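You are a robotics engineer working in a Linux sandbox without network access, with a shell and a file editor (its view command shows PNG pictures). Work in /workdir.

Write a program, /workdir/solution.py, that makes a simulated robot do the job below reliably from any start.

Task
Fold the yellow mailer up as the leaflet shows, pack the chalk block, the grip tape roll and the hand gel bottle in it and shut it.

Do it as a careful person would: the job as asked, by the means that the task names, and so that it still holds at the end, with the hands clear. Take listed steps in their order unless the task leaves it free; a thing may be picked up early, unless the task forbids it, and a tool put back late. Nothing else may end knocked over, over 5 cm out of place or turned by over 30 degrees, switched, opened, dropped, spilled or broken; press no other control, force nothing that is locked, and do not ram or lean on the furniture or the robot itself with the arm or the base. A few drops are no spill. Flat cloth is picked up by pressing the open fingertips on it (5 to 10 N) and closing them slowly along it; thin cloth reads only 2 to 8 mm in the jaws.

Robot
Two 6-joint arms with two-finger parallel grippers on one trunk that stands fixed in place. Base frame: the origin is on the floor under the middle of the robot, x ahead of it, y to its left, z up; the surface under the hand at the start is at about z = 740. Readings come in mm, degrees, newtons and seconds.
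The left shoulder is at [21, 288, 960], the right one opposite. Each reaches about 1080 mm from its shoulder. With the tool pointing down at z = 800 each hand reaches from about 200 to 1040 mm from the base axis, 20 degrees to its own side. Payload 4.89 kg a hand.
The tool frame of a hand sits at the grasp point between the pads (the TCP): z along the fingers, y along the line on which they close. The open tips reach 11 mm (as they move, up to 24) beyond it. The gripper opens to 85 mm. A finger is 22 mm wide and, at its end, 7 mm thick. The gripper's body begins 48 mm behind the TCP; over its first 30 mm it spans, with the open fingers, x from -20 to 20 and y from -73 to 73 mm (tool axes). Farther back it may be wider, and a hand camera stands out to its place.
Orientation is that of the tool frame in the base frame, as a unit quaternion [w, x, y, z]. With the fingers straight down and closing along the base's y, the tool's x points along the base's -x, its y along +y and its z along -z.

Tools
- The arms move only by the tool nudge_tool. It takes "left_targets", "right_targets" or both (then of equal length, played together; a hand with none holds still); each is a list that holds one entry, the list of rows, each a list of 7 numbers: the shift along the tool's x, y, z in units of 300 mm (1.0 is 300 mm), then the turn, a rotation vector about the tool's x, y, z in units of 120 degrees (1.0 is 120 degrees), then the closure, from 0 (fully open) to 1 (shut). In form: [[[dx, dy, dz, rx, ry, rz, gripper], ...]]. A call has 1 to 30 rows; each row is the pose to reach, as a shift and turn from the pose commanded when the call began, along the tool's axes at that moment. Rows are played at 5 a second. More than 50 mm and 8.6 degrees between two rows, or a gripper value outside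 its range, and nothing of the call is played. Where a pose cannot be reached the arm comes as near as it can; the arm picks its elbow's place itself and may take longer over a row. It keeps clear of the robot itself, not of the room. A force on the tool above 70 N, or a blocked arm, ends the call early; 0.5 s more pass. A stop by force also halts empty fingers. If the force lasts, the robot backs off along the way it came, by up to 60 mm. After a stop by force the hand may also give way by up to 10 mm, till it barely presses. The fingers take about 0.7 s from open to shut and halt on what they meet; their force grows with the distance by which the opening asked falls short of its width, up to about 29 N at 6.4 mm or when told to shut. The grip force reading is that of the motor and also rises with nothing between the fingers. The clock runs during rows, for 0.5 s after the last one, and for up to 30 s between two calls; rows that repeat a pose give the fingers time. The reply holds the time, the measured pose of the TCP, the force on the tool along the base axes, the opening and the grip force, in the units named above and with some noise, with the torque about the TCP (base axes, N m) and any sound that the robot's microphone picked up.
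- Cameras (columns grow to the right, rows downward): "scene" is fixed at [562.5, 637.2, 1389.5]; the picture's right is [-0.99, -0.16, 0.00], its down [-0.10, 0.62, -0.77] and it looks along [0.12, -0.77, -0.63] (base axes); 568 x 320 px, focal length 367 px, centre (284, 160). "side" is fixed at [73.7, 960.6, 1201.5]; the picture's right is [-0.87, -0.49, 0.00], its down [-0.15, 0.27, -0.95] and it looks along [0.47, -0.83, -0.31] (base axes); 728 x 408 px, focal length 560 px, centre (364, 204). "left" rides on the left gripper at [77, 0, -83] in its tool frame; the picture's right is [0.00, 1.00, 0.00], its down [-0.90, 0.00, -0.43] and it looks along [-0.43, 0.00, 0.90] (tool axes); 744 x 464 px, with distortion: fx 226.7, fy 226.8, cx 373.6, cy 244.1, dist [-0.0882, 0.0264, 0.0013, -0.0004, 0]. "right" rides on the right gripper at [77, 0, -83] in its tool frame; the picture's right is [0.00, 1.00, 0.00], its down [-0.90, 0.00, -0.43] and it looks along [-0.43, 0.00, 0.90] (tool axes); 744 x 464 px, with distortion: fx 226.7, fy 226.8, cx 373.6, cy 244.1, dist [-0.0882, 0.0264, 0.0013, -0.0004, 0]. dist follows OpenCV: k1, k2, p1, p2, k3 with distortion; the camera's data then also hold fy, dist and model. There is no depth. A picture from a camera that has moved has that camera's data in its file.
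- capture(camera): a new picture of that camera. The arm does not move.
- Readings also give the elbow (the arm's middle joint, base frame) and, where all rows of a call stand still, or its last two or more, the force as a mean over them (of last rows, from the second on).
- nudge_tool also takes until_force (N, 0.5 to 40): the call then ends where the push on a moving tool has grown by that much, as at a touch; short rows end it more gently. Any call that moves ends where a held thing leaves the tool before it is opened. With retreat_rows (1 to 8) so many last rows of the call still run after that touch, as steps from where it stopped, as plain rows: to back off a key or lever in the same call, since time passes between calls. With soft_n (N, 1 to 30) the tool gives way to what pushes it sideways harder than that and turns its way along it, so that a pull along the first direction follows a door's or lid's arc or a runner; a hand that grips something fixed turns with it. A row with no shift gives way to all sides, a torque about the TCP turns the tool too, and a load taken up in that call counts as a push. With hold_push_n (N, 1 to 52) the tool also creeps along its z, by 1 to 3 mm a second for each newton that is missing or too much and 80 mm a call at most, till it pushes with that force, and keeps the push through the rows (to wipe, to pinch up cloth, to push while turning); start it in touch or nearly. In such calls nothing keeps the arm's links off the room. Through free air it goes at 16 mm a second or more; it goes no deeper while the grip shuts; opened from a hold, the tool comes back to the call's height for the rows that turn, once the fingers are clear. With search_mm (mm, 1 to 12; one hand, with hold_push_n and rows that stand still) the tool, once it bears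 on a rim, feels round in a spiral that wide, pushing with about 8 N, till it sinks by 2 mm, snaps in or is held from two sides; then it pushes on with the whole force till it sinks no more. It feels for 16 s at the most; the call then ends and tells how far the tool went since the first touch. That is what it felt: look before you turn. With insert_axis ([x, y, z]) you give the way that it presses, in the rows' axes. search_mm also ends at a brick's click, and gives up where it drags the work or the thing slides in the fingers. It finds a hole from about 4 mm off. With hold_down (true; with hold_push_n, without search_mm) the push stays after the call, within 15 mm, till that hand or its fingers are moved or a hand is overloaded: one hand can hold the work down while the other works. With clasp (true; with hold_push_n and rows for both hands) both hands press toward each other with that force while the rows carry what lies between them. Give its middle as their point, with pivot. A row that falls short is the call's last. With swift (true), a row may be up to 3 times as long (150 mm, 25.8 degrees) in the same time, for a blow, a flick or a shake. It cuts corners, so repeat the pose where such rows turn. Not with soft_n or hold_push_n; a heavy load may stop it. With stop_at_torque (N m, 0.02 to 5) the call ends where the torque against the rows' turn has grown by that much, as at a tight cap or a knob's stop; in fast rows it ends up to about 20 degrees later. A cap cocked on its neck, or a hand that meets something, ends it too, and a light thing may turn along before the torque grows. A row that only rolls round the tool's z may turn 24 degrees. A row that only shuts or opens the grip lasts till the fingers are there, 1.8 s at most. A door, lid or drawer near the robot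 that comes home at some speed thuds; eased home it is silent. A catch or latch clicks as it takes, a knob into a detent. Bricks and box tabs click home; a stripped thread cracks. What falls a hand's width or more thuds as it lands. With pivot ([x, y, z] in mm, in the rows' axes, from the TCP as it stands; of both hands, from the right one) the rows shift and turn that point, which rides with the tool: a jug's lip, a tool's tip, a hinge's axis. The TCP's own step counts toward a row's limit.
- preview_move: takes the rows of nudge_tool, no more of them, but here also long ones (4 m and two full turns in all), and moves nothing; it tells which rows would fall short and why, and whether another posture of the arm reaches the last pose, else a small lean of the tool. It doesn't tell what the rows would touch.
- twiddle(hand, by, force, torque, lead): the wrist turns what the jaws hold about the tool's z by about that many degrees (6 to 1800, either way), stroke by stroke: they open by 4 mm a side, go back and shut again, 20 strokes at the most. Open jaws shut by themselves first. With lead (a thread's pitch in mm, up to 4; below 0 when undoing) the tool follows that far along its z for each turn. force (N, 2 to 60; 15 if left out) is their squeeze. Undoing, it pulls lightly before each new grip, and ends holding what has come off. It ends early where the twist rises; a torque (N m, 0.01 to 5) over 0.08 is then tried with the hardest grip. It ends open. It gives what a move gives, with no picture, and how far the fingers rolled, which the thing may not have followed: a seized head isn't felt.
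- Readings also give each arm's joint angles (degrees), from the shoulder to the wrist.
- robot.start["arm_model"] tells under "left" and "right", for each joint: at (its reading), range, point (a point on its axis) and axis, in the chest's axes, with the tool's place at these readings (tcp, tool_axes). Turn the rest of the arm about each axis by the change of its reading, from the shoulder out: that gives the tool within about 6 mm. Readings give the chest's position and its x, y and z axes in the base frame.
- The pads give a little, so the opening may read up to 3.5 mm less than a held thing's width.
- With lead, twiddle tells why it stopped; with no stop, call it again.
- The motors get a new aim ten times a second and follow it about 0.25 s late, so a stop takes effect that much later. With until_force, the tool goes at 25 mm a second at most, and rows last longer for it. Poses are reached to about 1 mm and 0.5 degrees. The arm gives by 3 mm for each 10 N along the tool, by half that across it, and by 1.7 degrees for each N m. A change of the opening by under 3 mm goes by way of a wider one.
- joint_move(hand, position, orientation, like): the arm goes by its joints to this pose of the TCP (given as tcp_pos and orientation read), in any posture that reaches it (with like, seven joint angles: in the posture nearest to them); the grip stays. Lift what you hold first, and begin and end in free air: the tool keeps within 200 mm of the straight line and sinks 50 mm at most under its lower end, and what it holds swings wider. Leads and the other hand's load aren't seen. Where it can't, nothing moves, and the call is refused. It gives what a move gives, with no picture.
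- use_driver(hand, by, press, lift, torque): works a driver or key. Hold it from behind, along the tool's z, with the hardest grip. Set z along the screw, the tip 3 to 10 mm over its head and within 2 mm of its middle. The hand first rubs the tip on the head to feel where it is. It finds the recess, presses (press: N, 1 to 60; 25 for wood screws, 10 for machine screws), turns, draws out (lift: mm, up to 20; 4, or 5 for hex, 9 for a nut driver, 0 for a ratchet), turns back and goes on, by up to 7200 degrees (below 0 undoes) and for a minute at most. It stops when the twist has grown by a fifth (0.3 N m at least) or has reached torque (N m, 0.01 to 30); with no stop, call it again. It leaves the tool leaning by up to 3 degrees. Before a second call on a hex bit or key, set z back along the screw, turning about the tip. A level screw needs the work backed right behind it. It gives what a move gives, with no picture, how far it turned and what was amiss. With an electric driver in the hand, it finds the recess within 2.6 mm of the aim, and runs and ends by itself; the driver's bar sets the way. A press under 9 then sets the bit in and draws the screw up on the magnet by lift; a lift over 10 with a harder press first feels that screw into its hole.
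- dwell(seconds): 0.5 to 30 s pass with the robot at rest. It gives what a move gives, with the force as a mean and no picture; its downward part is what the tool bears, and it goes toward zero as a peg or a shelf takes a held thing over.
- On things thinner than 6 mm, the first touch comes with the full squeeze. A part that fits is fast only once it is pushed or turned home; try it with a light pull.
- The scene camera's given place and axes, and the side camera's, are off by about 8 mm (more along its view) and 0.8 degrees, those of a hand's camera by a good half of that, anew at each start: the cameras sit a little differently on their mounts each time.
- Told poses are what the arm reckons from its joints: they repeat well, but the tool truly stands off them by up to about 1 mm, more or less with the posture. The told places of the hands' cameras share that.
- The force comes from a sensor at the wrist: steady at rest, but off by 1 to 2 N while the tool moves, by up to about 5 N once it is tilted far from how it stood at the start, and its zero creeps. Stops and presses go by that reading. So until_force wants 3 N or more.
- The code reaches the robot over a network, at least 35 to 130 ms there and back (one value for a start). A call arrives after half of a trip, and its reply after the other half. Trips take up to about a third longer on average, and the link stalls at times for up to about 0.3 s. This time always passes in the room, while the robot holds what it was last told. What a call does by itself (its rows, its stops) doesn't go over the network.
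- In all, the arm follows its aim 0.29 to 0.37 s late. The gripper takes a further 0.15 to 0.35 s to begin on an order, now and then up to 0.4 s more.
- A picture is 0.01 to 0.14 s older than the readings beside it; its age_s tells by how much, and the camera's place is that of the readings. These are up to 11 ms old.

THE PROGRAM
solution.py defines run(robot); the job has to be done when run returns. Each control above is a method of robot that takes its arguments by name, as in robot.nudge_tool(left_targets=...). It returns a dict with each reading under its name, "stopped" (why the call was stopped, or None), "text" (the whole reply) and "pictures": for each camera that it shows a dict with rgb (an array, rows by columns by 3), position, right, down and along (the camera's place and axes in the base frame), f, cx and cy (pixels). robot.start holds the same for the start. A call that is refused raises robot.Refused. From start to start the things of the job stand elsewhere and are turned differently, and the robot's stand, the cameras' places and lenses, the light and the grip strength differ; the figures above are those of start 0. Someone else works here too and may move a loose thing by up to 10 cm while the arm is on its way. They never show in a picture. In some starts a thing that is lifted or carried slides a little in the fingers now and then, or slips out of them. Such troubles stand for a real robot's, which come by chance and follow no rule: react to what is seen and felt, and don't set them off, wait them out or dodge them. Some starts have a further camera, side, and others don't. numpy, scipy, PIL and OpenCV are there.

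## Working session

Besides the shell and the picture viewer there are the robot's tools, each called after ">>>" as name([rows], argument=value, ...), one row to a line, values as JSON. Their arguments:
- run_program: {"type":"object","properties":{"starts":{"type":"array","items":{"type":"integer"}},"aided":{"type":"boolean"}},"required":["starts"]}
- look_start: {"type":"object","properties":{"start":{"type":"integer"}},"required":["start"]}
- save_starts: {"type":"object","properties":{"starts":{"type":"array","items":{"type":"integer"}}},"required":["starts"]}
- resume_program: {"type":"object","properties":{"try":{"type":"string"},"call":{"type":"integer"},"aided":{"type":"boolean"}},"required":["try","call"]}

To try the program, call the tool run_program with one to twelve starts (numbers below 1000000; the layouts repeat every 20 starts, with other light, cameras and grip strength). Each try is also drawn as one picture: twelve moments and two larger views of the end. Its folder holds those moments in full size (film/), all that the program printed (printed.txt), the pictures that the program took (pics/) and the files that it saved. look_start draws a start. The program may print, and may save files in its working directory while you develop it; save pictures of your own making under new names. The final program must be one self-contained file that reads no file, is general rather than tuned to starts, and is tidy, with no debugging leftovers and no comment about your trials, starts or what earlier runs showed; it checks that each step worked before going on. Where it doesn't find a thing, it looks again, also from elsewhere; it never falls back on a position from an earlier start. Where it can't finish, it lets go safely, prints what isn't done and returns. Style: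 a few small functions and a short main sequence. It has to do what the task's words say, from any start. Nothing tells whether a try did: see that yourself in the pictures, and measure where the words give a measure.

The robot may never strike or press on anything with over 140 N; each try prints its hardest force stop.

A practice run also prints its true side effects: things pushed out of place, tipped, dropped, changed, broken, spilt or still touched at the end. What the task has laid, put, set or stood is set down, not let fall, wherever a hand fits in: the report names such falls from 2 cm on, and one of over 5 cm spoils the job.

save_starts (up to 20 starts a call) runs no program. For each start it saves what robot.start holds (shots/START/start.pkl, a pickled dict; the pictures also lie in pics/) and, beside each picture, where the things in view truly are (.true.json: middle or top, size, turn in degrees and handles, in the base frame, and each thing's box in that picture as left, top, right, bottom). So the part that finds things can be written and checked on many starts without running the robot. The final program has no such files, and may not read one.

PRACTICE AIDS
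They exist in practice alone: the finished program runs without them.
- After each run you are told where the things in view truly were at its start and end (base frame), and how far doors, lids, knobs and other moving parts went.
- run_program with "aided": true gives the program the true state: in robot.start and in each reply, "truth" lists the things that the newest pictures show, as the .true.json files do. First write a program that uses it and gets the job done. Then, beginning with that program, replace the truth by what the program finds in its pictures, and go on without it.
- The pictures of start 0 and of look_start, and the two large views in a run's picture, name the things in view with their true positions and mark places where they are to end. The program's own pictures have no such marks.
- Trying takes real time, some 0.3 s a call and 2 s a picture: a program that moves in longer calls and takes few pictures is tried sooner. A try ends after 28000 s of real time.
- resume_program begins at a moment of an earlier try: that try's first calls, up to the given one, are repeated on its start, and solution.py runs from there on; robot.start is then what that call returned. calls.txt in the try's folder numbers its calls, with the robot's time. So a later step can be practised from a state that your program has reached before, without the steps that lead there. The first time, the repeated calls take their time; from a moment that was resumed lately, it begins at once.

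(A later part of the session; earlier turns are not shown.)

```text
truly, at the start (base frame, mm): yellow mailer middle [622.0, 41.0, 741.0], turned -72.0 degrees; chalk block middle [578.0, -194.0, 755.0], turned -34.0 degrees; yellow mailer inside top [625.0, 42.0, 743.0], turned -72.0 degrees; grip tape roll middle [786.0, -278.0, 752.0], turned -42.0 degrees; hand gel bottle middle [683.0, -254.0, 751.0], turned 128.0 degrees; yellow mailer left front ear middle [504.0, 130.0, 741.0], turned to -0.0 degrees (shut 90.0, open 0.0); yellow mailer left outer wall middle [584.0, 161.0, 741.0], turned to -0.0 degrees (shut 90.0, open 0.0); yellow mailer front wall middle [539.0, 15.0, 741.0], turned to 0.0 degrees (shut 90.0, open 0.0); yellow mailer left wall top middle [574.0, 190.0, 741.0], turned to 0.0 degrees (shut 90.0, open 0.0); yellow mailer left inner wall middle [565.0, 219.0, 741.0], turned to 0.0 degrees (shut 90.0, open 0.0); yellow mailer left back ear middle [666.0, 182.0, 741.0], turned to 0.0 degrees (shut 90.0, open 0.0); vinyl hand weight middle [506.0, -440.0, 761.0], turned 0.0 degrees; vinyl hand weight middle [594.0, -440.0, 764.0], turned 0.0 degrees; yellow mailer back wall middle [704.0, 67.0, 741.0], turned to -0.0 degrees (shut 90.0, open 0.0); yellow mailer right front ear middle [577.0, -100.0, 741.0], turned to -0.0 degrees (shut 90.0, open 0.0); vinyl hand weight middle [682.0, -440.0, 761.0], turned 0.0 degrees
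truly, at the end (base frame, mm): yellow mailer middle [565.0, 57.0, 741.0], turned -91.0 degrees; chalk block middle [573.0, 67.0, 758.0], turned -2.0 degrees; yellow mailer inside top [569.0, 57.0, 743.0], turned -91.0 degrees; grip tape roll middle [561.0, 7.0, 755.0], turned 36.0 degrees; hand gel bottle middle [578.0, 113.0, 754.0], turned 176.0 degrees; yellow mailer right wall top middle [563.0, -38.0, 797.0], turned to 86.3 degrees (shut 90.0, open 0.0); yellow mailer left wall top middle [566.0, 152.0, 797.0], turned to 87.7 degrees (shut 90.0, open 0.0); yellow mailer right front ear middle [527.0, -37.0, 770.0], turned to 89.5 degrees (shut 90.0, open 0.0); yellow mailer left front ear middle [530.0, 153.0, 770.0], turned to 89.5 degrees (shut 90.0, open 0.0); yellow mailer right outer wall middle [563.0, -41.0, 769.0], turned to 89.5 degrees (shut 90.0, open 0.0); yellow mailer left outer wall middle [566.0, 156.0, 769.0], turned to 89.5 degrees (shut 90.0, open 0.0); yellow mailer right lid wing middle [565.0, -30.0, 775.0], turned to 88.8 degrees (shut 90.0, open 0.0); yellow mailer right inner wall middle [563.0, -34.0, 770.0], turned to 93.0 degrees (shut 90.0, open 0.0); yellow mailer left lid wing middle [567.0, 145.0, 775.0], turned to 88.8 degrees (shut 90.0, open 0.0); yellow mailer left inner wall middle [566.0, 149.0, 770.0], turned to 91.6 degrees (shut 90.0, open 0.0); yellow mailer right back ear middle [596.0, -38.0, 768.0], turned to 89.5 degrees (shut 90.0, open 0.0)
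truly, parts that move: yellow mailer left front ear turns from 90 (shut) to 0 (open) degrees: -0 at the start, -33.6 to 144.4 on the way, 89.5 at the end; yellow mailer left outer wall turns from 90 (shut) to 0 (open) degrees: -0 at the start, -0 to 90.5 on the way, 89.5 at the end; yellow mailer front wall turns from 90 (shut) to 0 (open) degrees: 0 at the start, -0.3 to 148.1 on the way, 84.3 at the end; yellow mailer left wall top turns from 90 (shut) to 0 (open) degrees: 0 at the start, 0 to 97.8 on the way, 87.7 at the end; yellow mailer left inner wall turns from 90 (shut) to 0 (open) degrees: 0 at the start, 0 to 109.3 on the way, 91.6 at the end; yellow mailer left back ear turns from 90 (shut) to 0 (open) degrees: 0 at the start, -27.8 to 145.7 on the way, 89.5 at the end; yellow mailer back wall turns from 90 (shut) to 0 (open) degrees: -0 at the start, -0.6 to 147.9 on the way, 89.2 at the end; yellow mailer right front ear turns from 90 (shut) to 0 (open) degrees: -0 at the start, -33.6 to 146.2 on the way, 89.5 at the end
The mailer is folded, packed and shut.

start 218: the program ran to its end; ended at 609 s after 267 calls; force stops 0; side effects: none; picture: runs/058_start218/film.png
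truly, at the start (base frame, mm): yellow mailer middle [629.0, 56.0, 741.0], turned -95.0 degrees; chalk block middle [527.0, -310.0, 755.0], turned 124.0 degrees; yellow mailer inside top [633.0, 55.0, 743.0], turned -95.0 degrees; grip tape roll middle [633.0, -220.0, 752.0], turned -27.0 degrees; hand gel bottle middle [755.0, -178.0, 751.0], turned 43.0 degrees; yellow mailer left front ear middle [555.0, 184.0, 741.0], turned to -0.0 degrees (shut 90.0, open 0.0); yellow mailer front wall middle [544.0, 63.0, 741.0], turned to 0.0 degrees (shut 90.0, open 0.0); yellow mailer left outer wall middle [640.0, 181.0, 741.0], turned to -0.0 degrees (shut 90.0, open 0.0); yellow mailer left wall top middle [643.0, 212.0, 741.0], turned to 0.0 degrees (shut 90.0, open 0.0); yellow mailer left inner wall middle [646.0, 242.0, 741.0], turned to 0.0 degrees (shut 90.0, open 0.0); yellow mailer left back ear middle [725.0, 169.0, 741.0], turned to 0.0 degrees (shut 90.0, open 0.0); yellow mailer right front ear middle [534.0, -57.0, 741.0], turned to -0.0 degrees (shut 90.0, open 0.0); yellow mailer back wall middle [716.0, 48.0, 741.0], turned to -0.0 degrees (shut 90.0, open 0.0); yellow mailer right outer wall middle [619.0, -70.0, 741.0], turned to -0.0 degrees (shut 90.0, open 0.0); yellow mailer right wall top middle [616.0, -101.0, 741.0], turned to 0.0 degrees (shut 90.0, open 0.0); vinyl hand weight middle [594.0, -490.0, 764.0], turned 0.0 degrees
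truly, at the end (base frame, mm): yellow mailer middle [568.0, 37.0, 741.0], turned -90.0 degrees; chalk block middle [578.0, 47.0, 758.0], turned -179.0 degrees; yellow mailer inside top [572.0, 37.0, 743.0], turned -90.0 degrees; grip tape roll middle [567.0, -13.0, 755.0], turned 45.0 degrees; hand gel bottle middle [573.0, 94.0, 754.0], turned 4.0 degrees; yellow mailer right wall top middle [569.0, -58.0, 797.0], turned to 86.3 degrees (shut 90.0, open 0.0); yellow mailer left wall top middle [568.0, 132.0, 797.0], turned to 87.3 degrees (shut 90.0, open 0.0); yellow mailer right front ear middle [533.0, -58.0, 770.0], turned to 89.5 degrees (shut 90.0, open 0.0); yellow mailer left front ear middle [533.0, 132.0, 770.0], turned to 89.5 degrees (shut 90.0, open 0.0); yellow mailer right outer wall middle [569.0, -62.0, 769.0], turned to 89.5 degrees (shut 90.0, open 0.0); yellow mailer left outer wall middle [568.0, 135.0, 769.0], turned to 89.5 degrees (shut 90.0, open 0.0); yellow mailer right lid wing middle [569.0, -50.0, 776.0], turned to 89.6 degrees (shut 90.0, open 0.0); yellow mailer right inner wall middle [569.0, -55.0, 770.0], turned to 92.9 degrees (shut 90.0, open 0.0); yellow mailer left lid wing middle [569.0, 124.0, 776.0], turned to 88.8 degrees (shut 90.0, open 0.0); yellow mailer left inner wall middle [568.0, 128.0, 770.0], turned to 91.9 degrees (shut 90.0, open 0.0); yellow mailer right back ear middle [602.0, -58.0, 768.0], turned to 89.5 degrees (shut 90.0, open 0.0)
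truly, parts that move: yellow mailer left front ear turns from 90 (shut) to 0 (open) degrees: -0 at the start, -39.2 to 146.5 on the way, 89.5 at the end; yellow mailer front wall turns from 90 (shut) to 0 (open) degrees: 0 at the start, -0.1 to 149.4 on the way, 85.2 at the end; yellow mailer left outer wall turns from 90 (shut) to 0 (open) degrees: -0 at the start, -0 to 90.5 on the way, 89.5 at the end; yellow mailer left wall top turns from 90 (shut) to 0 (open) degrees: 0 at the start, 0 to 97.8 on the way, 87.3 at the end; yellow mailer left inner wall turns from 90 (shut) to 0 (open) degrees: 0 at the start, 0 to 107.2 on the way, 91.9 at the end; yellow mailer left back ear turns from 90 (shut) to 0 (open) degrees: 0 at the start, -27.8 to 144.3 on the way, 89.5 at the end; yellow mailer right front ear turns from 90 (shut) to 0 (open) degrees: -0 at the start, -39.2 to 145 on the way, 89.5 at the end; yellow mailer back wall turns from 90 (shut) to 0 (open) degrees: -0 at the start, -0.4 to 147.9 on the way, 89.5 at the end
The mailer is folded, packed and shut.

start 219: the program ran to its end; ended at 597 s after 263 calls; force stops 0; side effects: none; picture: runs/058_start219/film.png
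truly, at the start (base frame, mm): yellow mailer middle [686.0, 163.0, 741.0], turned -105.0 degrees; chalk block middle [589.0, -209.0, 755.0], turned 42.0 degrees; yellow mailer inside top [690.0, 162.0, 743.0], turned -105.0 degrees; grip tape roll middle [752.0, -199.0, 752.0], turned 11.0 degrees; hand gel bottle middle [831.0, -114.0, 751.0], turned -8.0 degrees; yellow mailer front wall middle [603.0, 186.0, 741.0], turned to 0.0 degrees (shut 90.0, open 0.0); vinyl hand weight middle [644.0, -340.0, 764.0], turned 0.0 degrees; yellow mailer left front ear middle [636.0, 302.0, 741.0], turned to -0.0 degrees (shut 90.0, open 0.0); vinyl hand weight middle [732.0, -340.0, 761.0], turned 0.0 degrees; yellow mailer left outer wall middle [720.0, 284.0, 741.0], turned to -0.0 degrees (shut 90.0, open 0.0); vinyl hand weight middle [556.0, -340.0, 761.0], turned 0.0 degrees; yellow mailer right front ear middle [572.0, 69.0, 741.0], turned to -0.0 degrees (shut 90.0, open 0.0); yellow mailer left wall top middle [728.0, 314.0, 741.0], turned to 0.0 degrees (shut 90.0, open 0.0); yellow mailer back wall middle [770.0, 140.0, 741.0], turned to -0.0 degrees (shut 90.0, open 0.0); vinyl hand weight middle [820.0, -340.0, 764.0], turned 0.0 degrees; yellow mailer right outer wall middle [653.0, 41.0, 741.0], turned to -0.0 degrees (shut 90.0, open 0.0)
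truly, at the end (base frame, mm): yellow mailer middle [607.0, 40.0, 741.0], turned -96.0 degrees; chalk block middle [614.0, 49.0, 758.0], turned -6.0 degrees; yellow mailer inside top [611.0, 39.0, 743.0], turned -96.0 degrees; grip tape roll middle [600.0, -8.0, 755.0], turned 76.0 degrees; hand gel bottle middle [617.0, 99.0, 754.0], turned -4.0 degrees; yellow mailer right lid wing middle [604.0, -47.0, 815.0], turned to 89.6 degrees (shut 90.0, open 0.0); yellow mailer tuck flap middle [560.0, 44.0, 879.0], turned to 0.8 degrees (shut 90.0, open 0.0); yellow mailer left lid wing middle [621.0, 126.0, 815.0], turned to 88.3 degrees (shut 90.0, open 0.0); yellow mailer right wall top middle [597.0, -55.0, 797.0], turned to 85.9 degrees (shut 90.0, open 0.0); yellow mailer left wall top middle [616.0, 135.0, 797.0], turned to 87.1 degrees (shut 90.0, open 0.0); yellow mailer right front ear middle [562.0, -51.0, 770.0], turned to 89.5 degrees (shut 90.0, open 0.0); yellow mailer left front ear middle [581.0, 138.0, 770.0], turned to 89.5 degrees (shut 90.0, open 0.0); yellow mailer right outer wall middle [597.0, -58.0, 769.0], turned to 89.4 degrees (shut 90.0, open 0.0); yellow mailer right inner wall middle [598.0, -51.0, 770.0], turned to 93.3 degrees (shut 90.0, open 0.0); yellow mailer left outer wall middle [616.0, 138.0, 769.0], turned to 89.4 degrees (shut 90.0, open 0.0); yellow mailer left inner wall middle [616.0, 131.0, 770.0], turned to 92.2 degrees (shut 90.0, open 0.0)
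truly, parts that move: yellow mailer front wall turns from 90 (shut) to 0 (open) degrees: 0 at the start, 0 to 148.3 on the way, 84.2 at the end; yellow mailer left front ear turns from 90 (shut) to 0 (open) degrees: -0 at the start, -34.6 to 145.4 on the way, 89.5 at the end; yellow mailer left outer wall turns from 90 (shut) to 0 (open) degrees: -0 at the start, -0 to 90.5 on the way, 89.4 at the end; yellow mailer right front ear turns from 90 (shut) to 0 (open) degrees: -0 at the start, -34.6 to 143.9 on the way, 89.5 at the end; yellow mailer left wall top turns from 90 (shut) to 0 (open) degrees: 0 at the start, 0 to 98.7 on the way, 87.1 at the end; yellow mailer back wall turns from 90 (shut) to 0 (open) degrees: -0 at the start, -0.3 to 148 on the way, 83.9 at the end; yellow mailer right outer wall turns from 90 (shut) to 0 (open) degrees: -0 at the start, -0.2 to 90.5 on the way, 89.4 at the end; yellow mailer right back ear turns from 90 (shut) to 0 (open) degrees: 0 at the start, -27.8 to 146.8 on the way, 89.5 at the end
Not done: the mailer is not shut; the lid is not shut with its wings and tuck inside.

start 221: the program ran to its end; ended at 625 s after 271 calls; force stops 0; side effects: none; picture: runs/058_start221/film.png
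truly, at the start (base frame, mm): yellow mailer middle [757.0, 119.0, 741.0], turned -58.0 degrees; chalk block middle [922.0, -263.0, 755.0], turned -13.0 degrees; yellow mailer inside top [761.0, 121.0, 743.0], turned -58.0 degrees; grip tape roll middle [711.0, -144.0, 752.0], turned -121.0 degrees; hand gel bottle middle [922.0, -152.0, 751.0], turned -154.0 degrees; vinyl hand weight middle [744.0, -390.0, 764.0], turned 0.0 degrees; vinyl hand weight middle [656.0, -390.0, 761.0], turned 0.0 degrees; yellow mailer left front ear middle [621.0, 176.0, 741.0], turned to -0.0 degrees (shut 90.0, open 0.0); vinyl hand weight middle [832.0, -390.0, 761.0], turned 0.0 degrees; thumb nut middle [700.0, -504.0, 749.0], turned -90.0 degrees; yellow mailer left outer wall middle [691.0, 225.0, 741.0], turned to -0.0 degrees (shut 90.0, open 0.0); yellow mailer left wall top middle [674.0, 252.0, 741.0], turned to 0.0 degrees (shut 90.0, open 0.0); yellow mailer left inner wall middle [658.0, 277.0, 741.0], turned to 0.0 degrees (shut 90.0, open 0.0); thumb nut middle [788.0, -504.0, 749.0], turned -90.0 degrees; yellow mailer front wall middle [684.0, 73.0, 741.0], turned to 0.0 degrees (shut 90.0, open 0.0); vinyl hand weight middle [920.0, -390.0, 764.0], turned 0.0 degrees
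truly, at the end (base frame, mm): yellow mailer middle [673.0, 122.0, 741.0], turned -90.0 degrees; chalk block middle [682.0, 131.0, 758.0], turned 0.0 degrees; yellow mailer inside top [677.0, 122.0, 743.0], turned -90.0 degrees; grip tape roll middle [670.0, 73.0, 755.0], turned -53.0 degrees; hand gel bottle middle [684.0, 180.0, 754.0], turned 179.0 degrees; yellow mailer right wall top middle [672.0, 26.0, 797.0], turned to 85.5 degrees (shut 90.0, open 0.0); yellow mailer left wall top middle [673.0, 217.0, 797.0], turned to 87.2 degrees (shut 90.0, open 0.0); yellow mailer right front ear middle [637.0, 27.0, 770.0], turned to 89.5 degrees (shut 90.0, open 0.0); yellow mailer left front ear middle [638.0, 217.0, 770.0], turned to 89.5 degrees (shut 90.0, open 0.0); yellow mailer right outer wall middle [672.0, 23.0, 769.0], turned to 89.5 degrees (shut 90.0, open 0.0); yellow mailer left outer wall middle [673.0, 220.0, 769.0], turned to 89.5 degrees (shut 90.0, open 0.0); yellow mailer right lid wing middle [674.0, 34.0, 777.0], turned to 89.5 degrees (shut 90.0, open 0.0); yellow mailer right inner wall middle [672.0, 30.0, 770.0], turned to 93.8 degrees (shut 90.0, open 0.0); yellow mailer left lid wing middle [675.0, 209.0, 777.0], turned to 88.8 degrees (shut 90.0, open 0.0); yellow mailer left inner wall middle [673.0, 213.0, 770.0], turned to 92.0 degrees (shut 90.0, open 0.0); yellow mailer right back ear middle [706.0, 26.0, 769.0], turned to 89.5 degrees (shut 90.0, open 0.0)
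truly, parts that move: yellow mailer left front ear turns from 90 (shut) to 0 (open) degrees: -0 at the start, -28 to 145.4 on the way, 89.5 at the end; yellow mailer left outer wall turns from 90 (shut) to 0 (open) degrees: -0 at the start, -0 to 90.5 on the way, 89.5 at the end; yellow mailer left wall top turns from 90 (shut) to 0 (open) degrees: 0 at the start, 0 to 98.2 on the way, 87.2 at the end; yellow mailer left inner wall turns from 90 (shut) to 0 (open) degrees: 0 at the start, 0 to 109.4 on the way, 92 at the end; yellow mailer front wall turns from 90 (shut) to 0 (open) degrees: 0 at the start, -0.1 to 146.9 on the way, 85.1 at the end; yellow mailer right outer wall turns from 90 (shut) to 0 (open) degrees: -0 at the start, -0.2 to 90.5 on the way, 89.5 at the end; yellow mailer left back ear turns from 90 (shut) to 0 (open) degrees: 0 at the start, -28.9 to 145 on the way, 89.5 at the end; yellow mailer right wall top turns from 90 (shut) to 0 (open) degrees: 0 at the start, 0 to 98.1 on the way, 85.5 at the end
The mailer is folded, packed and shut.
```

```bash
cd /workdir; cat lid.py; tail -45 runs/058_start219/calls.txt | tr '\n' ';'; ls runs/058_start219/pics | grep png | tail -14; ls runs/058_start219/film
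```

```text
# ---------------------------------------------------------------- shutting the lid
HINGE = np.array([0.0, 65.3, 56.4])     # of the lid, on the back wall
LID = 114.5                             # crease to crease
OPEN = -6.0                             # the open lid's tilt toward the front
# the lid's tilt, the tuck's angle and the hand's lean
CURLING = ((-3, 40, -8), (6, 43, -8), (12, 50, -8), (16, 62, -8), (19, 76, -8), (21, 90, -10), (23, 100, -11), (35, 100, 1),
           (50, 100, 16), (60, 100, 26), (69, 100, 35))
# the lid's tilt, how far behind the tuck's crease it is pressed and the hand's lean
CLOSING = ((71, 31, 31), (75, 35, 21), (79, 37, 12), (83, 37, 3), (87, 34, -4), (90.5, 30, -8))


def along(tilt):
    return np.array([0.0, -sind(tilt), cosd(tilt)])


def outward(tilt):
    return np.array([0.0, cosd(tilt), sind(tilt)])


def grip_wall(arms, box, hand):
    def jaws(z, gap):
        return box.pose(hand, 95, -16, z, back=-36, gap=gap)

    arms.move({hand: [jaws(130, 34), jaws(60, 34), jaws(42, 34)]}, mm=30, still=1)
    arms.move({hand: [jaws(42, 0)]}, still=5)
    note('wall gripped', hand)
    if not 5 < arms.reply[hand + '_grip_width'] < 14:
        raise Failed('the side wall is not between the fingers')


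def release_wall(arms, box, hand):
    loose = opened(arms.pose[hand], 30)
    arms.move({hand: [loose] * 4 + [shifted(loose, *(70 * box.axes @ along(36))), box.pose(hand, 200, -100, 130, back=-20, gap=30)]})


def fold_wing(arms, box, hand, far=150):
    def wing(angle):
        side = np.array([1.0, 0, 0])
        contact = HINGE + [86.5, 0, 0] + 52 * along(OPEN) + 35 * (cosd(angle) * side - sind(angle) * outward(OPEN))
        contact[1] -= np.interp(angle, [0, 20, 60, 110], [0, 14, 12, 0])
        return against(box, hand, contact, sind(angle) * side + cosd(angle) * outward(OPEN),
                       out=np.interp(angle, [45, 90, 150], [45, 35, 25]), back=np.interp(angle, [45, 140], [0, -25]))

    away = box.axes @ [SIDE[hand] * 60, 0, 20]
    for _ in range(2):
        arms.move({hand: [box.pose(hand, 200, 0, 130, out=30), shifted(wing(-18), *away), wing(-18)]})
        arms.move({hand: [*map(wing, range(-10, far + 1, 10))]}, mm=10, still=16)
        note('wing', hand)
        arms.move({hand: [*map(wing, range(far - 15, 44, -15)), shifted(wing(45), *away), box.pose(hand, 180, -20, 140)]}, still=2)
        note('wing released', hand)
        if not card_at(*arms.look(hand), box, SIDE[hand] * 108, 68, 90):
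            return
    raise Failed(f'the {hand} wing did not stay folded in')


def bend_tuck(arms, box, hand):
    """Breaks the tuck's crease by gripping the flap and turning it forward."""
    crease = np.array([45.0, 66.0, HINGE[2] + LID])

    def gripping(angle, d, gap):
        return box.pose(hand, *(crease + d * along(angle)), back=-angle, roll=90, gap=gap)

    arms.move({hand: [box.pose(hand, 180, 50, 250, roll=70, gap=70), gripping(0, 80, 70), gripping(0, 14, 70)]}, mm=30, still=1)
    arms.move({hand: [gripping(0, 14, 0)]}, still=6)
    note('tuck gripped', hand)
    if not 1 < arms.reply[hand + '_grip_width'] < 6:
        raise Failed('the tuck flap is not between the fingers')
    arms.move({hand: [gripping(a, 14, 0) for a in range(0, 77, 4)]}, still=8)
    note('tuck bent', hand)
    arms.move({hand: [gripping(a, 14, 0) for a in range(70, 39, -6)] + [gripping(40, 14, 24)] * 4 + [gripping(40, 65, 24)]})
    note('tuck released', hand)


def press_wall(arms, box, hand):
    """Holds the box down by the top of a side wall, clear of the lid."""
    spot = box.pose(hand, 103, 0, 56, out=25, roll=90)
    arms.move({hand: [shifted(spot, z=60), shifted(spot, z=10)]}, still=3)
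    before = arms.force(hand)
    arms.move({hand: [shifted(spot, z=-10)]}, mm=4, still=3)
    push = arms.force(hand) - before
    if push[2] < 10:
        raise Failed('the holding hand is not on the side wall')
    arms.move({hand: [shifted(arms.pose[hand], *(0.45 * push[:2]))]}, still=2)
    note('wall pressed', hand)


def shut_lid(arms, box, hand, gap=44.0):
    """The front finger curls the tuck under and leads it in behind the front wall; the rear finger presses the lid home."""
    def crease(tilt):
        return HINGE + [-25, np.interp(tilt, [20, 45], [-3, 0]), 0] + LID * along(tilt)

    def on_tuck(tilt, angle, lean):
        """The front finger's end on the tuck, which is turned by `angle` from the lid."""
        normal = outward(tilt + angle)
        sunk = min(ahead * -outward(lean) @ normal + up * along(lean) @ normal for ahead, up in ((-4, 0), (3, 0), (8.7, 4)))
        end = crease(tilt) + 35 * along(tilt + angle) + (CARD / 2 - sunk) * normal
        return box.pose(hand, *(end + (4 + gap / 2) * outward(lean)), back=-lean, roll=90, gap=gap)

    def on_lid(tilt, inset, lean):
        """The rear finger's end on the lid, `inset` from the tuck's crease."""
        end = crease(tilt) - inset * along(tilt) + CARD / 2 * outward(tilt)
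        return box.pose(hand, *(end - gap / 2 * outward(lean)), back=-lean, roll=90, gap=gap)

    start = on_tuck(-14, 40, -8)
    arms.move({hand: [shifted(start, z=45)] * 3 + [start]}, mm=20)
    for stage in CURLING:
        arms.move({hand: [on_tuck(*stage)]}, mm=4, still=1)
        note(str(stage), hand)
        if np.linalg.norm(arms.force(hand)) > 20:
            raise Failed('the lid jams')
    for stage in CLOSING:
        arms.move({hand: [on_lid(*stage)]}, mm=3, still=2)
        note(str(stage), hand)
    arms.wait(10)
    arms.move({hand: [on_lid(tilt, 30, -8) for tilt in (86, 78, 60)]}, mm=6)
    note('shut', hand)


def sticks_out(view, box):
    """Whether the view shows card round the outline of the shut box."""
    def cover(x, y, z):
        corners = cv2.convexHull(np.rint(view.project(box.point(block((-x, x), (-y, y + 4), (0, z))))).astype(np.int32))
        return cv2.fillConvexPoly(np.zeros(view.picture['rgb'].shape[:2], np.uint8), corners, 1).astype(bool)

    around = view.picture['rgb'][cover(120, 85, 80) & ~cover(103, 67, 63)] / view.camera['table']
    print('sticks out', yellow(*around.T).mean().round(4), len(around))
    return yellow(*around.T).mean() > 0.01


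def shut_box(arms, box):
    """Steps 6 and 7 of the leaflet."""
    grip_wall(arms, box, 'left')
    fold_wing(arms, box, 'right')
    release_wall(arms, box, 'left')
    grip_wall(arms, box, 'right')
    fold_wing(arms, box, 'left')
    bend_tuck(arms, box, 'left')
    release_wall(arms, box, 'right')
    place, agreed = fit_outline(arms.look('right'), FOOT, box.place)
    seen(place, agreed)
    box = Frame(*place)
    press_wall(arms, box, 'right')
    shut_lid(arms, box, 'left')
    let_go(arms, 'right')
    box = find_box(arms, box, *HANDS)
    if any([sticks_out(view, box) for view in arms.look(*HANDS)]):
        raise Failed('the lid is not shut with its wings and tuck inside')
219 494.0 s nudge_tool;220 496.5 s nudge_tool;221 499.2 s nudge_tool;222 505.9 s nudge_tool;223 507.7 s nudge_tool;224 511.8 s nudge_tool;225 511.9 s capture;226 516.4 s nudge_tool;227 518.5 s nudge_tool;228 524.9 s nudge_tool;229 528.4 s nudge_tool;230 531.5 s nudge_tool;231 531.6 s capture;232 535.9 s nudge_tool;233 538.3 s nudge_tool;234 539.6 s nudge_tool;235 542.7 s nudge_tool;236 545.2 s nudge_tool;237 547.6 s nudge_tool;238 549.5 s nudge_tool;239 551.4 s nudge_tool;240 553.2 s nudge_tool;241 554.7 s nudge_tool;242 556.2 s nudge_tool;243 558.1 s nudge_tool;244 560.5 s nudge_tool;245 563.1 s nudge_tool;246 564.8 s nudge_tool;247 566.3 s nudge_tool;248 567.9 s nudge_tool;249 569.4 s nudge_tool;250 570.9 s nudge_tool;251 572.4 s nudge_tool;252 573.2 s nudge_tool;253 574.9 s nudge_tool;254 585.5 s dwell;255 588.0 s nudge_tool;256 589.3 s nudge_tool;257 593.3 s nudge_tool;258 593.3 s capture;259 593.4 s capture;260 593.5 s capture;261 593.6 s capture;262 595.3 s nudge_tool;263 597.1 s nudge_tool;229_right.png
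232_right.png
237_left.png
238_right.png
244_right.png
247_left.png
248_right.png
255_right.png
264_left.png
271_right.png
300_left.png
301_right.png
302_left.png
303_right.png
00_0s.png
01_30s.png
02_57s.png
03_83s.png
04_120s.png
05_163s.png
06_199s.png
07_252s.png
08_318s.png
09_395s.png
10_494s.png
11_597s.png
```

View /workdir/runs/058_start219/film.png

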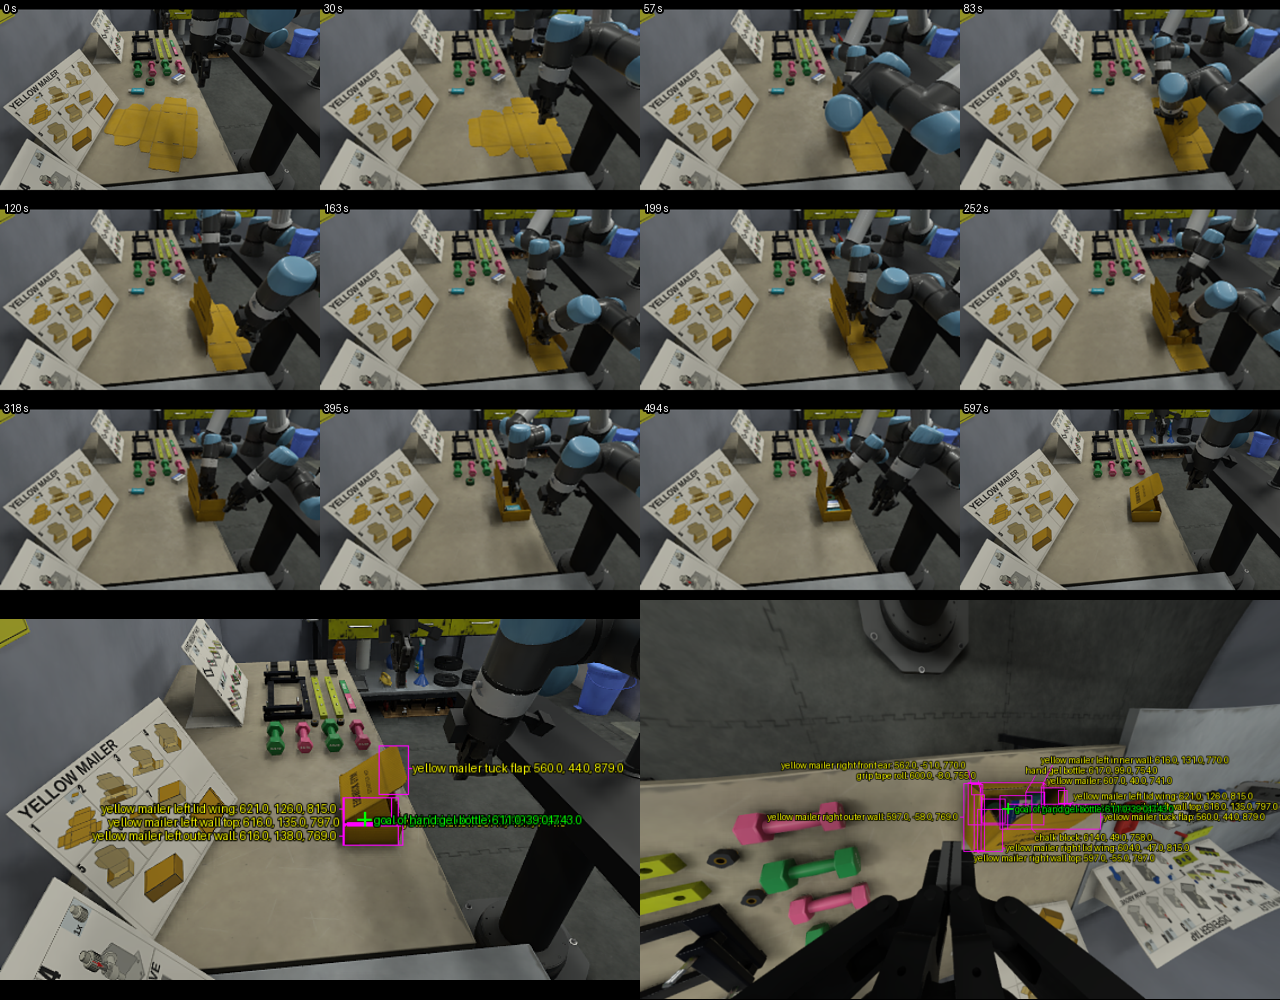

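```bash
cd /workdir; cp solution.py good_058.py; cat res.sh mk.sh; cat dbg.py; ls *.py *.pkl 2>/dev/null
```

```text
#!/bin/bash
# res.sh TRY CALL exp.py : build solution.py for a resume
cd /workdir
python3 -c "
import pickle,glob
s=pickle.load(open(glob.glob('runs/$1*/state.pkl')[0],'rb')); print('RESUME =',($2,s[$2]))" > tmp/resume.py
./mk.sh $(cat parts.txt) dbg.py tmp/resume.py $3
#!/bin/bash
cat "$@" > /workdir/solution.py
import builtins, pickle
np.set_printoptions(suppress=True)
_log = open('log.txt', 'w')
def print(*a, **k):
    builtins.print(*a, **k, file=_log, flush=True)
G = {}; _all = open('texts.txt', 'w')
def truth(r):
    t = r.get('truth')
    if isinstance(t, dict): t = t.get('things', t)
    return {x['name'].replace('yellow mailer ', ''): x for x in (t or [])}
def true_place(r):
    m = truth(r)['yellow mailer']; return (m['centre'][0], m['centre'][1], m['yaw'])
def angles(r):
    ab = lambda k: ''.join(w[0] for w in k.split()[:-1]) + k.split()[-1][:4]
    return ' '.join('%s=%d' % (ab(k), round(v['now'])) for k, v in sorted(truth(r).items()) if 'now' in v and abs(v['now']) > 0.6)
def note(tag, *hands):
    a = G['arms']; r = a.reply; box = G.get('box') or Frame(0, 0, 0); m = truth(r).get('yellow mailer', {})
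    s = '#%d %s t%.0f' % (G['n'][0], tag, r['t'])
    for h in hands:
        s += ' | %s %s d%s F%s g%.0f' % (h[0], box.local(a.measured(h)[:3]).round().astype(int), ((a.measured(h) - a.pose[h])[:3] @ box.axes).round(1), (a.force(h) @ box.axes).round(1), r[h + '_grip_width'])
    print(s, '|', angles(r), m.get('centre'), m.get('yaw'))
class Counting:
    def __init__(s, robot, n): s._r = robot; s.start = robot.start; s.Refused = robot.Refused; G['n'] = [n]
    def __getattr__(s, k):
        f = getattr(s._r, k)
        def call(**kw):
            G['n'][0] += 1; r = f(**kw)
            if 'arms' in G:
                G.setdefault('state', {})[G['n'][0]] = ({h: p.tolist() for h, p in G['arms'].pose.items()}, {h: {k: v.tolist() for k, v in c.items()} for h, c in G['arms'].camera.items()}, dict(KEPT)); pickle.dump(G['state'], open('state.pkl', 'wb'))
            _all.write('#%d %s %s\n' % (G['n'][0], k, r['text'][:3000])); _all.flush()
            for l in r['text'].split('\n'):
                if any(w in l.lower() for w in ('sound', 'click', 'thud', 'hear', 'out of reach', 'stopped')): print('   #%d: %s' % (G['n'][0], l[:200]))
            return r
        return call
def begin(robot):
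    n, (poses, cams, kept) = globals().get('RESUME', (0, ({}, {}, {}))); KEPT.update(kept)
    G['arms'] = Arms(Counting(robot, n)); G['arms'].pose.update({h: np.array(p) for h, p in poses.items()}); G['arms'].camera.update({h: {k: np.array(v) for k, v in c.items()} for h, c in cams.items()}); return G['arms']
def snap(*cams):
    for c in cams:
        try: G['arms'].robot.capture(camera=c)
        except Exception as e: pass
def where():
    G['box'] = Frame(*true_place(G['arms'].reply)); return G['box']
KEPT = {}
def keep(**k):
    KEPT.update({a: ({n: np.array(v).tolist() for n, v in b.items()} if isinstance(b, dict) else np.array(b).tolist()) for a, b in k.items()})
def kept():
    return Frame(*KEPT['box']), KEPT['edges'], {n: np.array(v) for n, v in KEPT['items'].items()}
def seen(place, agreed):
    G['box'] = Frame(*place); keep(box=place); m = truth(G['arms'].reply).get('yellow mailer')
    print('#%d seen' % G['n'][0], place.round(1), len(agreed), m and (place - [*m['centre'][:2], m['yaw']]).round(1))
def G_item(name):
    t = truth(G['arms'].reply).get(name); return t and (t['centre'], t['yaw'])
arms.py
dbg.py
e1.py
e10.py
e11.py
e12.py
e13.py
e14.py
e15.py
e16.py
e17.py
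e18.py
e19.py
e2.py
e3.py
e4.py
e5.py
e6.py
e7.py
e8.py
e9.py
fold.py
geo.py
good_055.py
good_058.py
lib0.py
lid.py
main.py
mock.py
pack.py
place.py
see.py
sides.py
solution.py
strip.py
```

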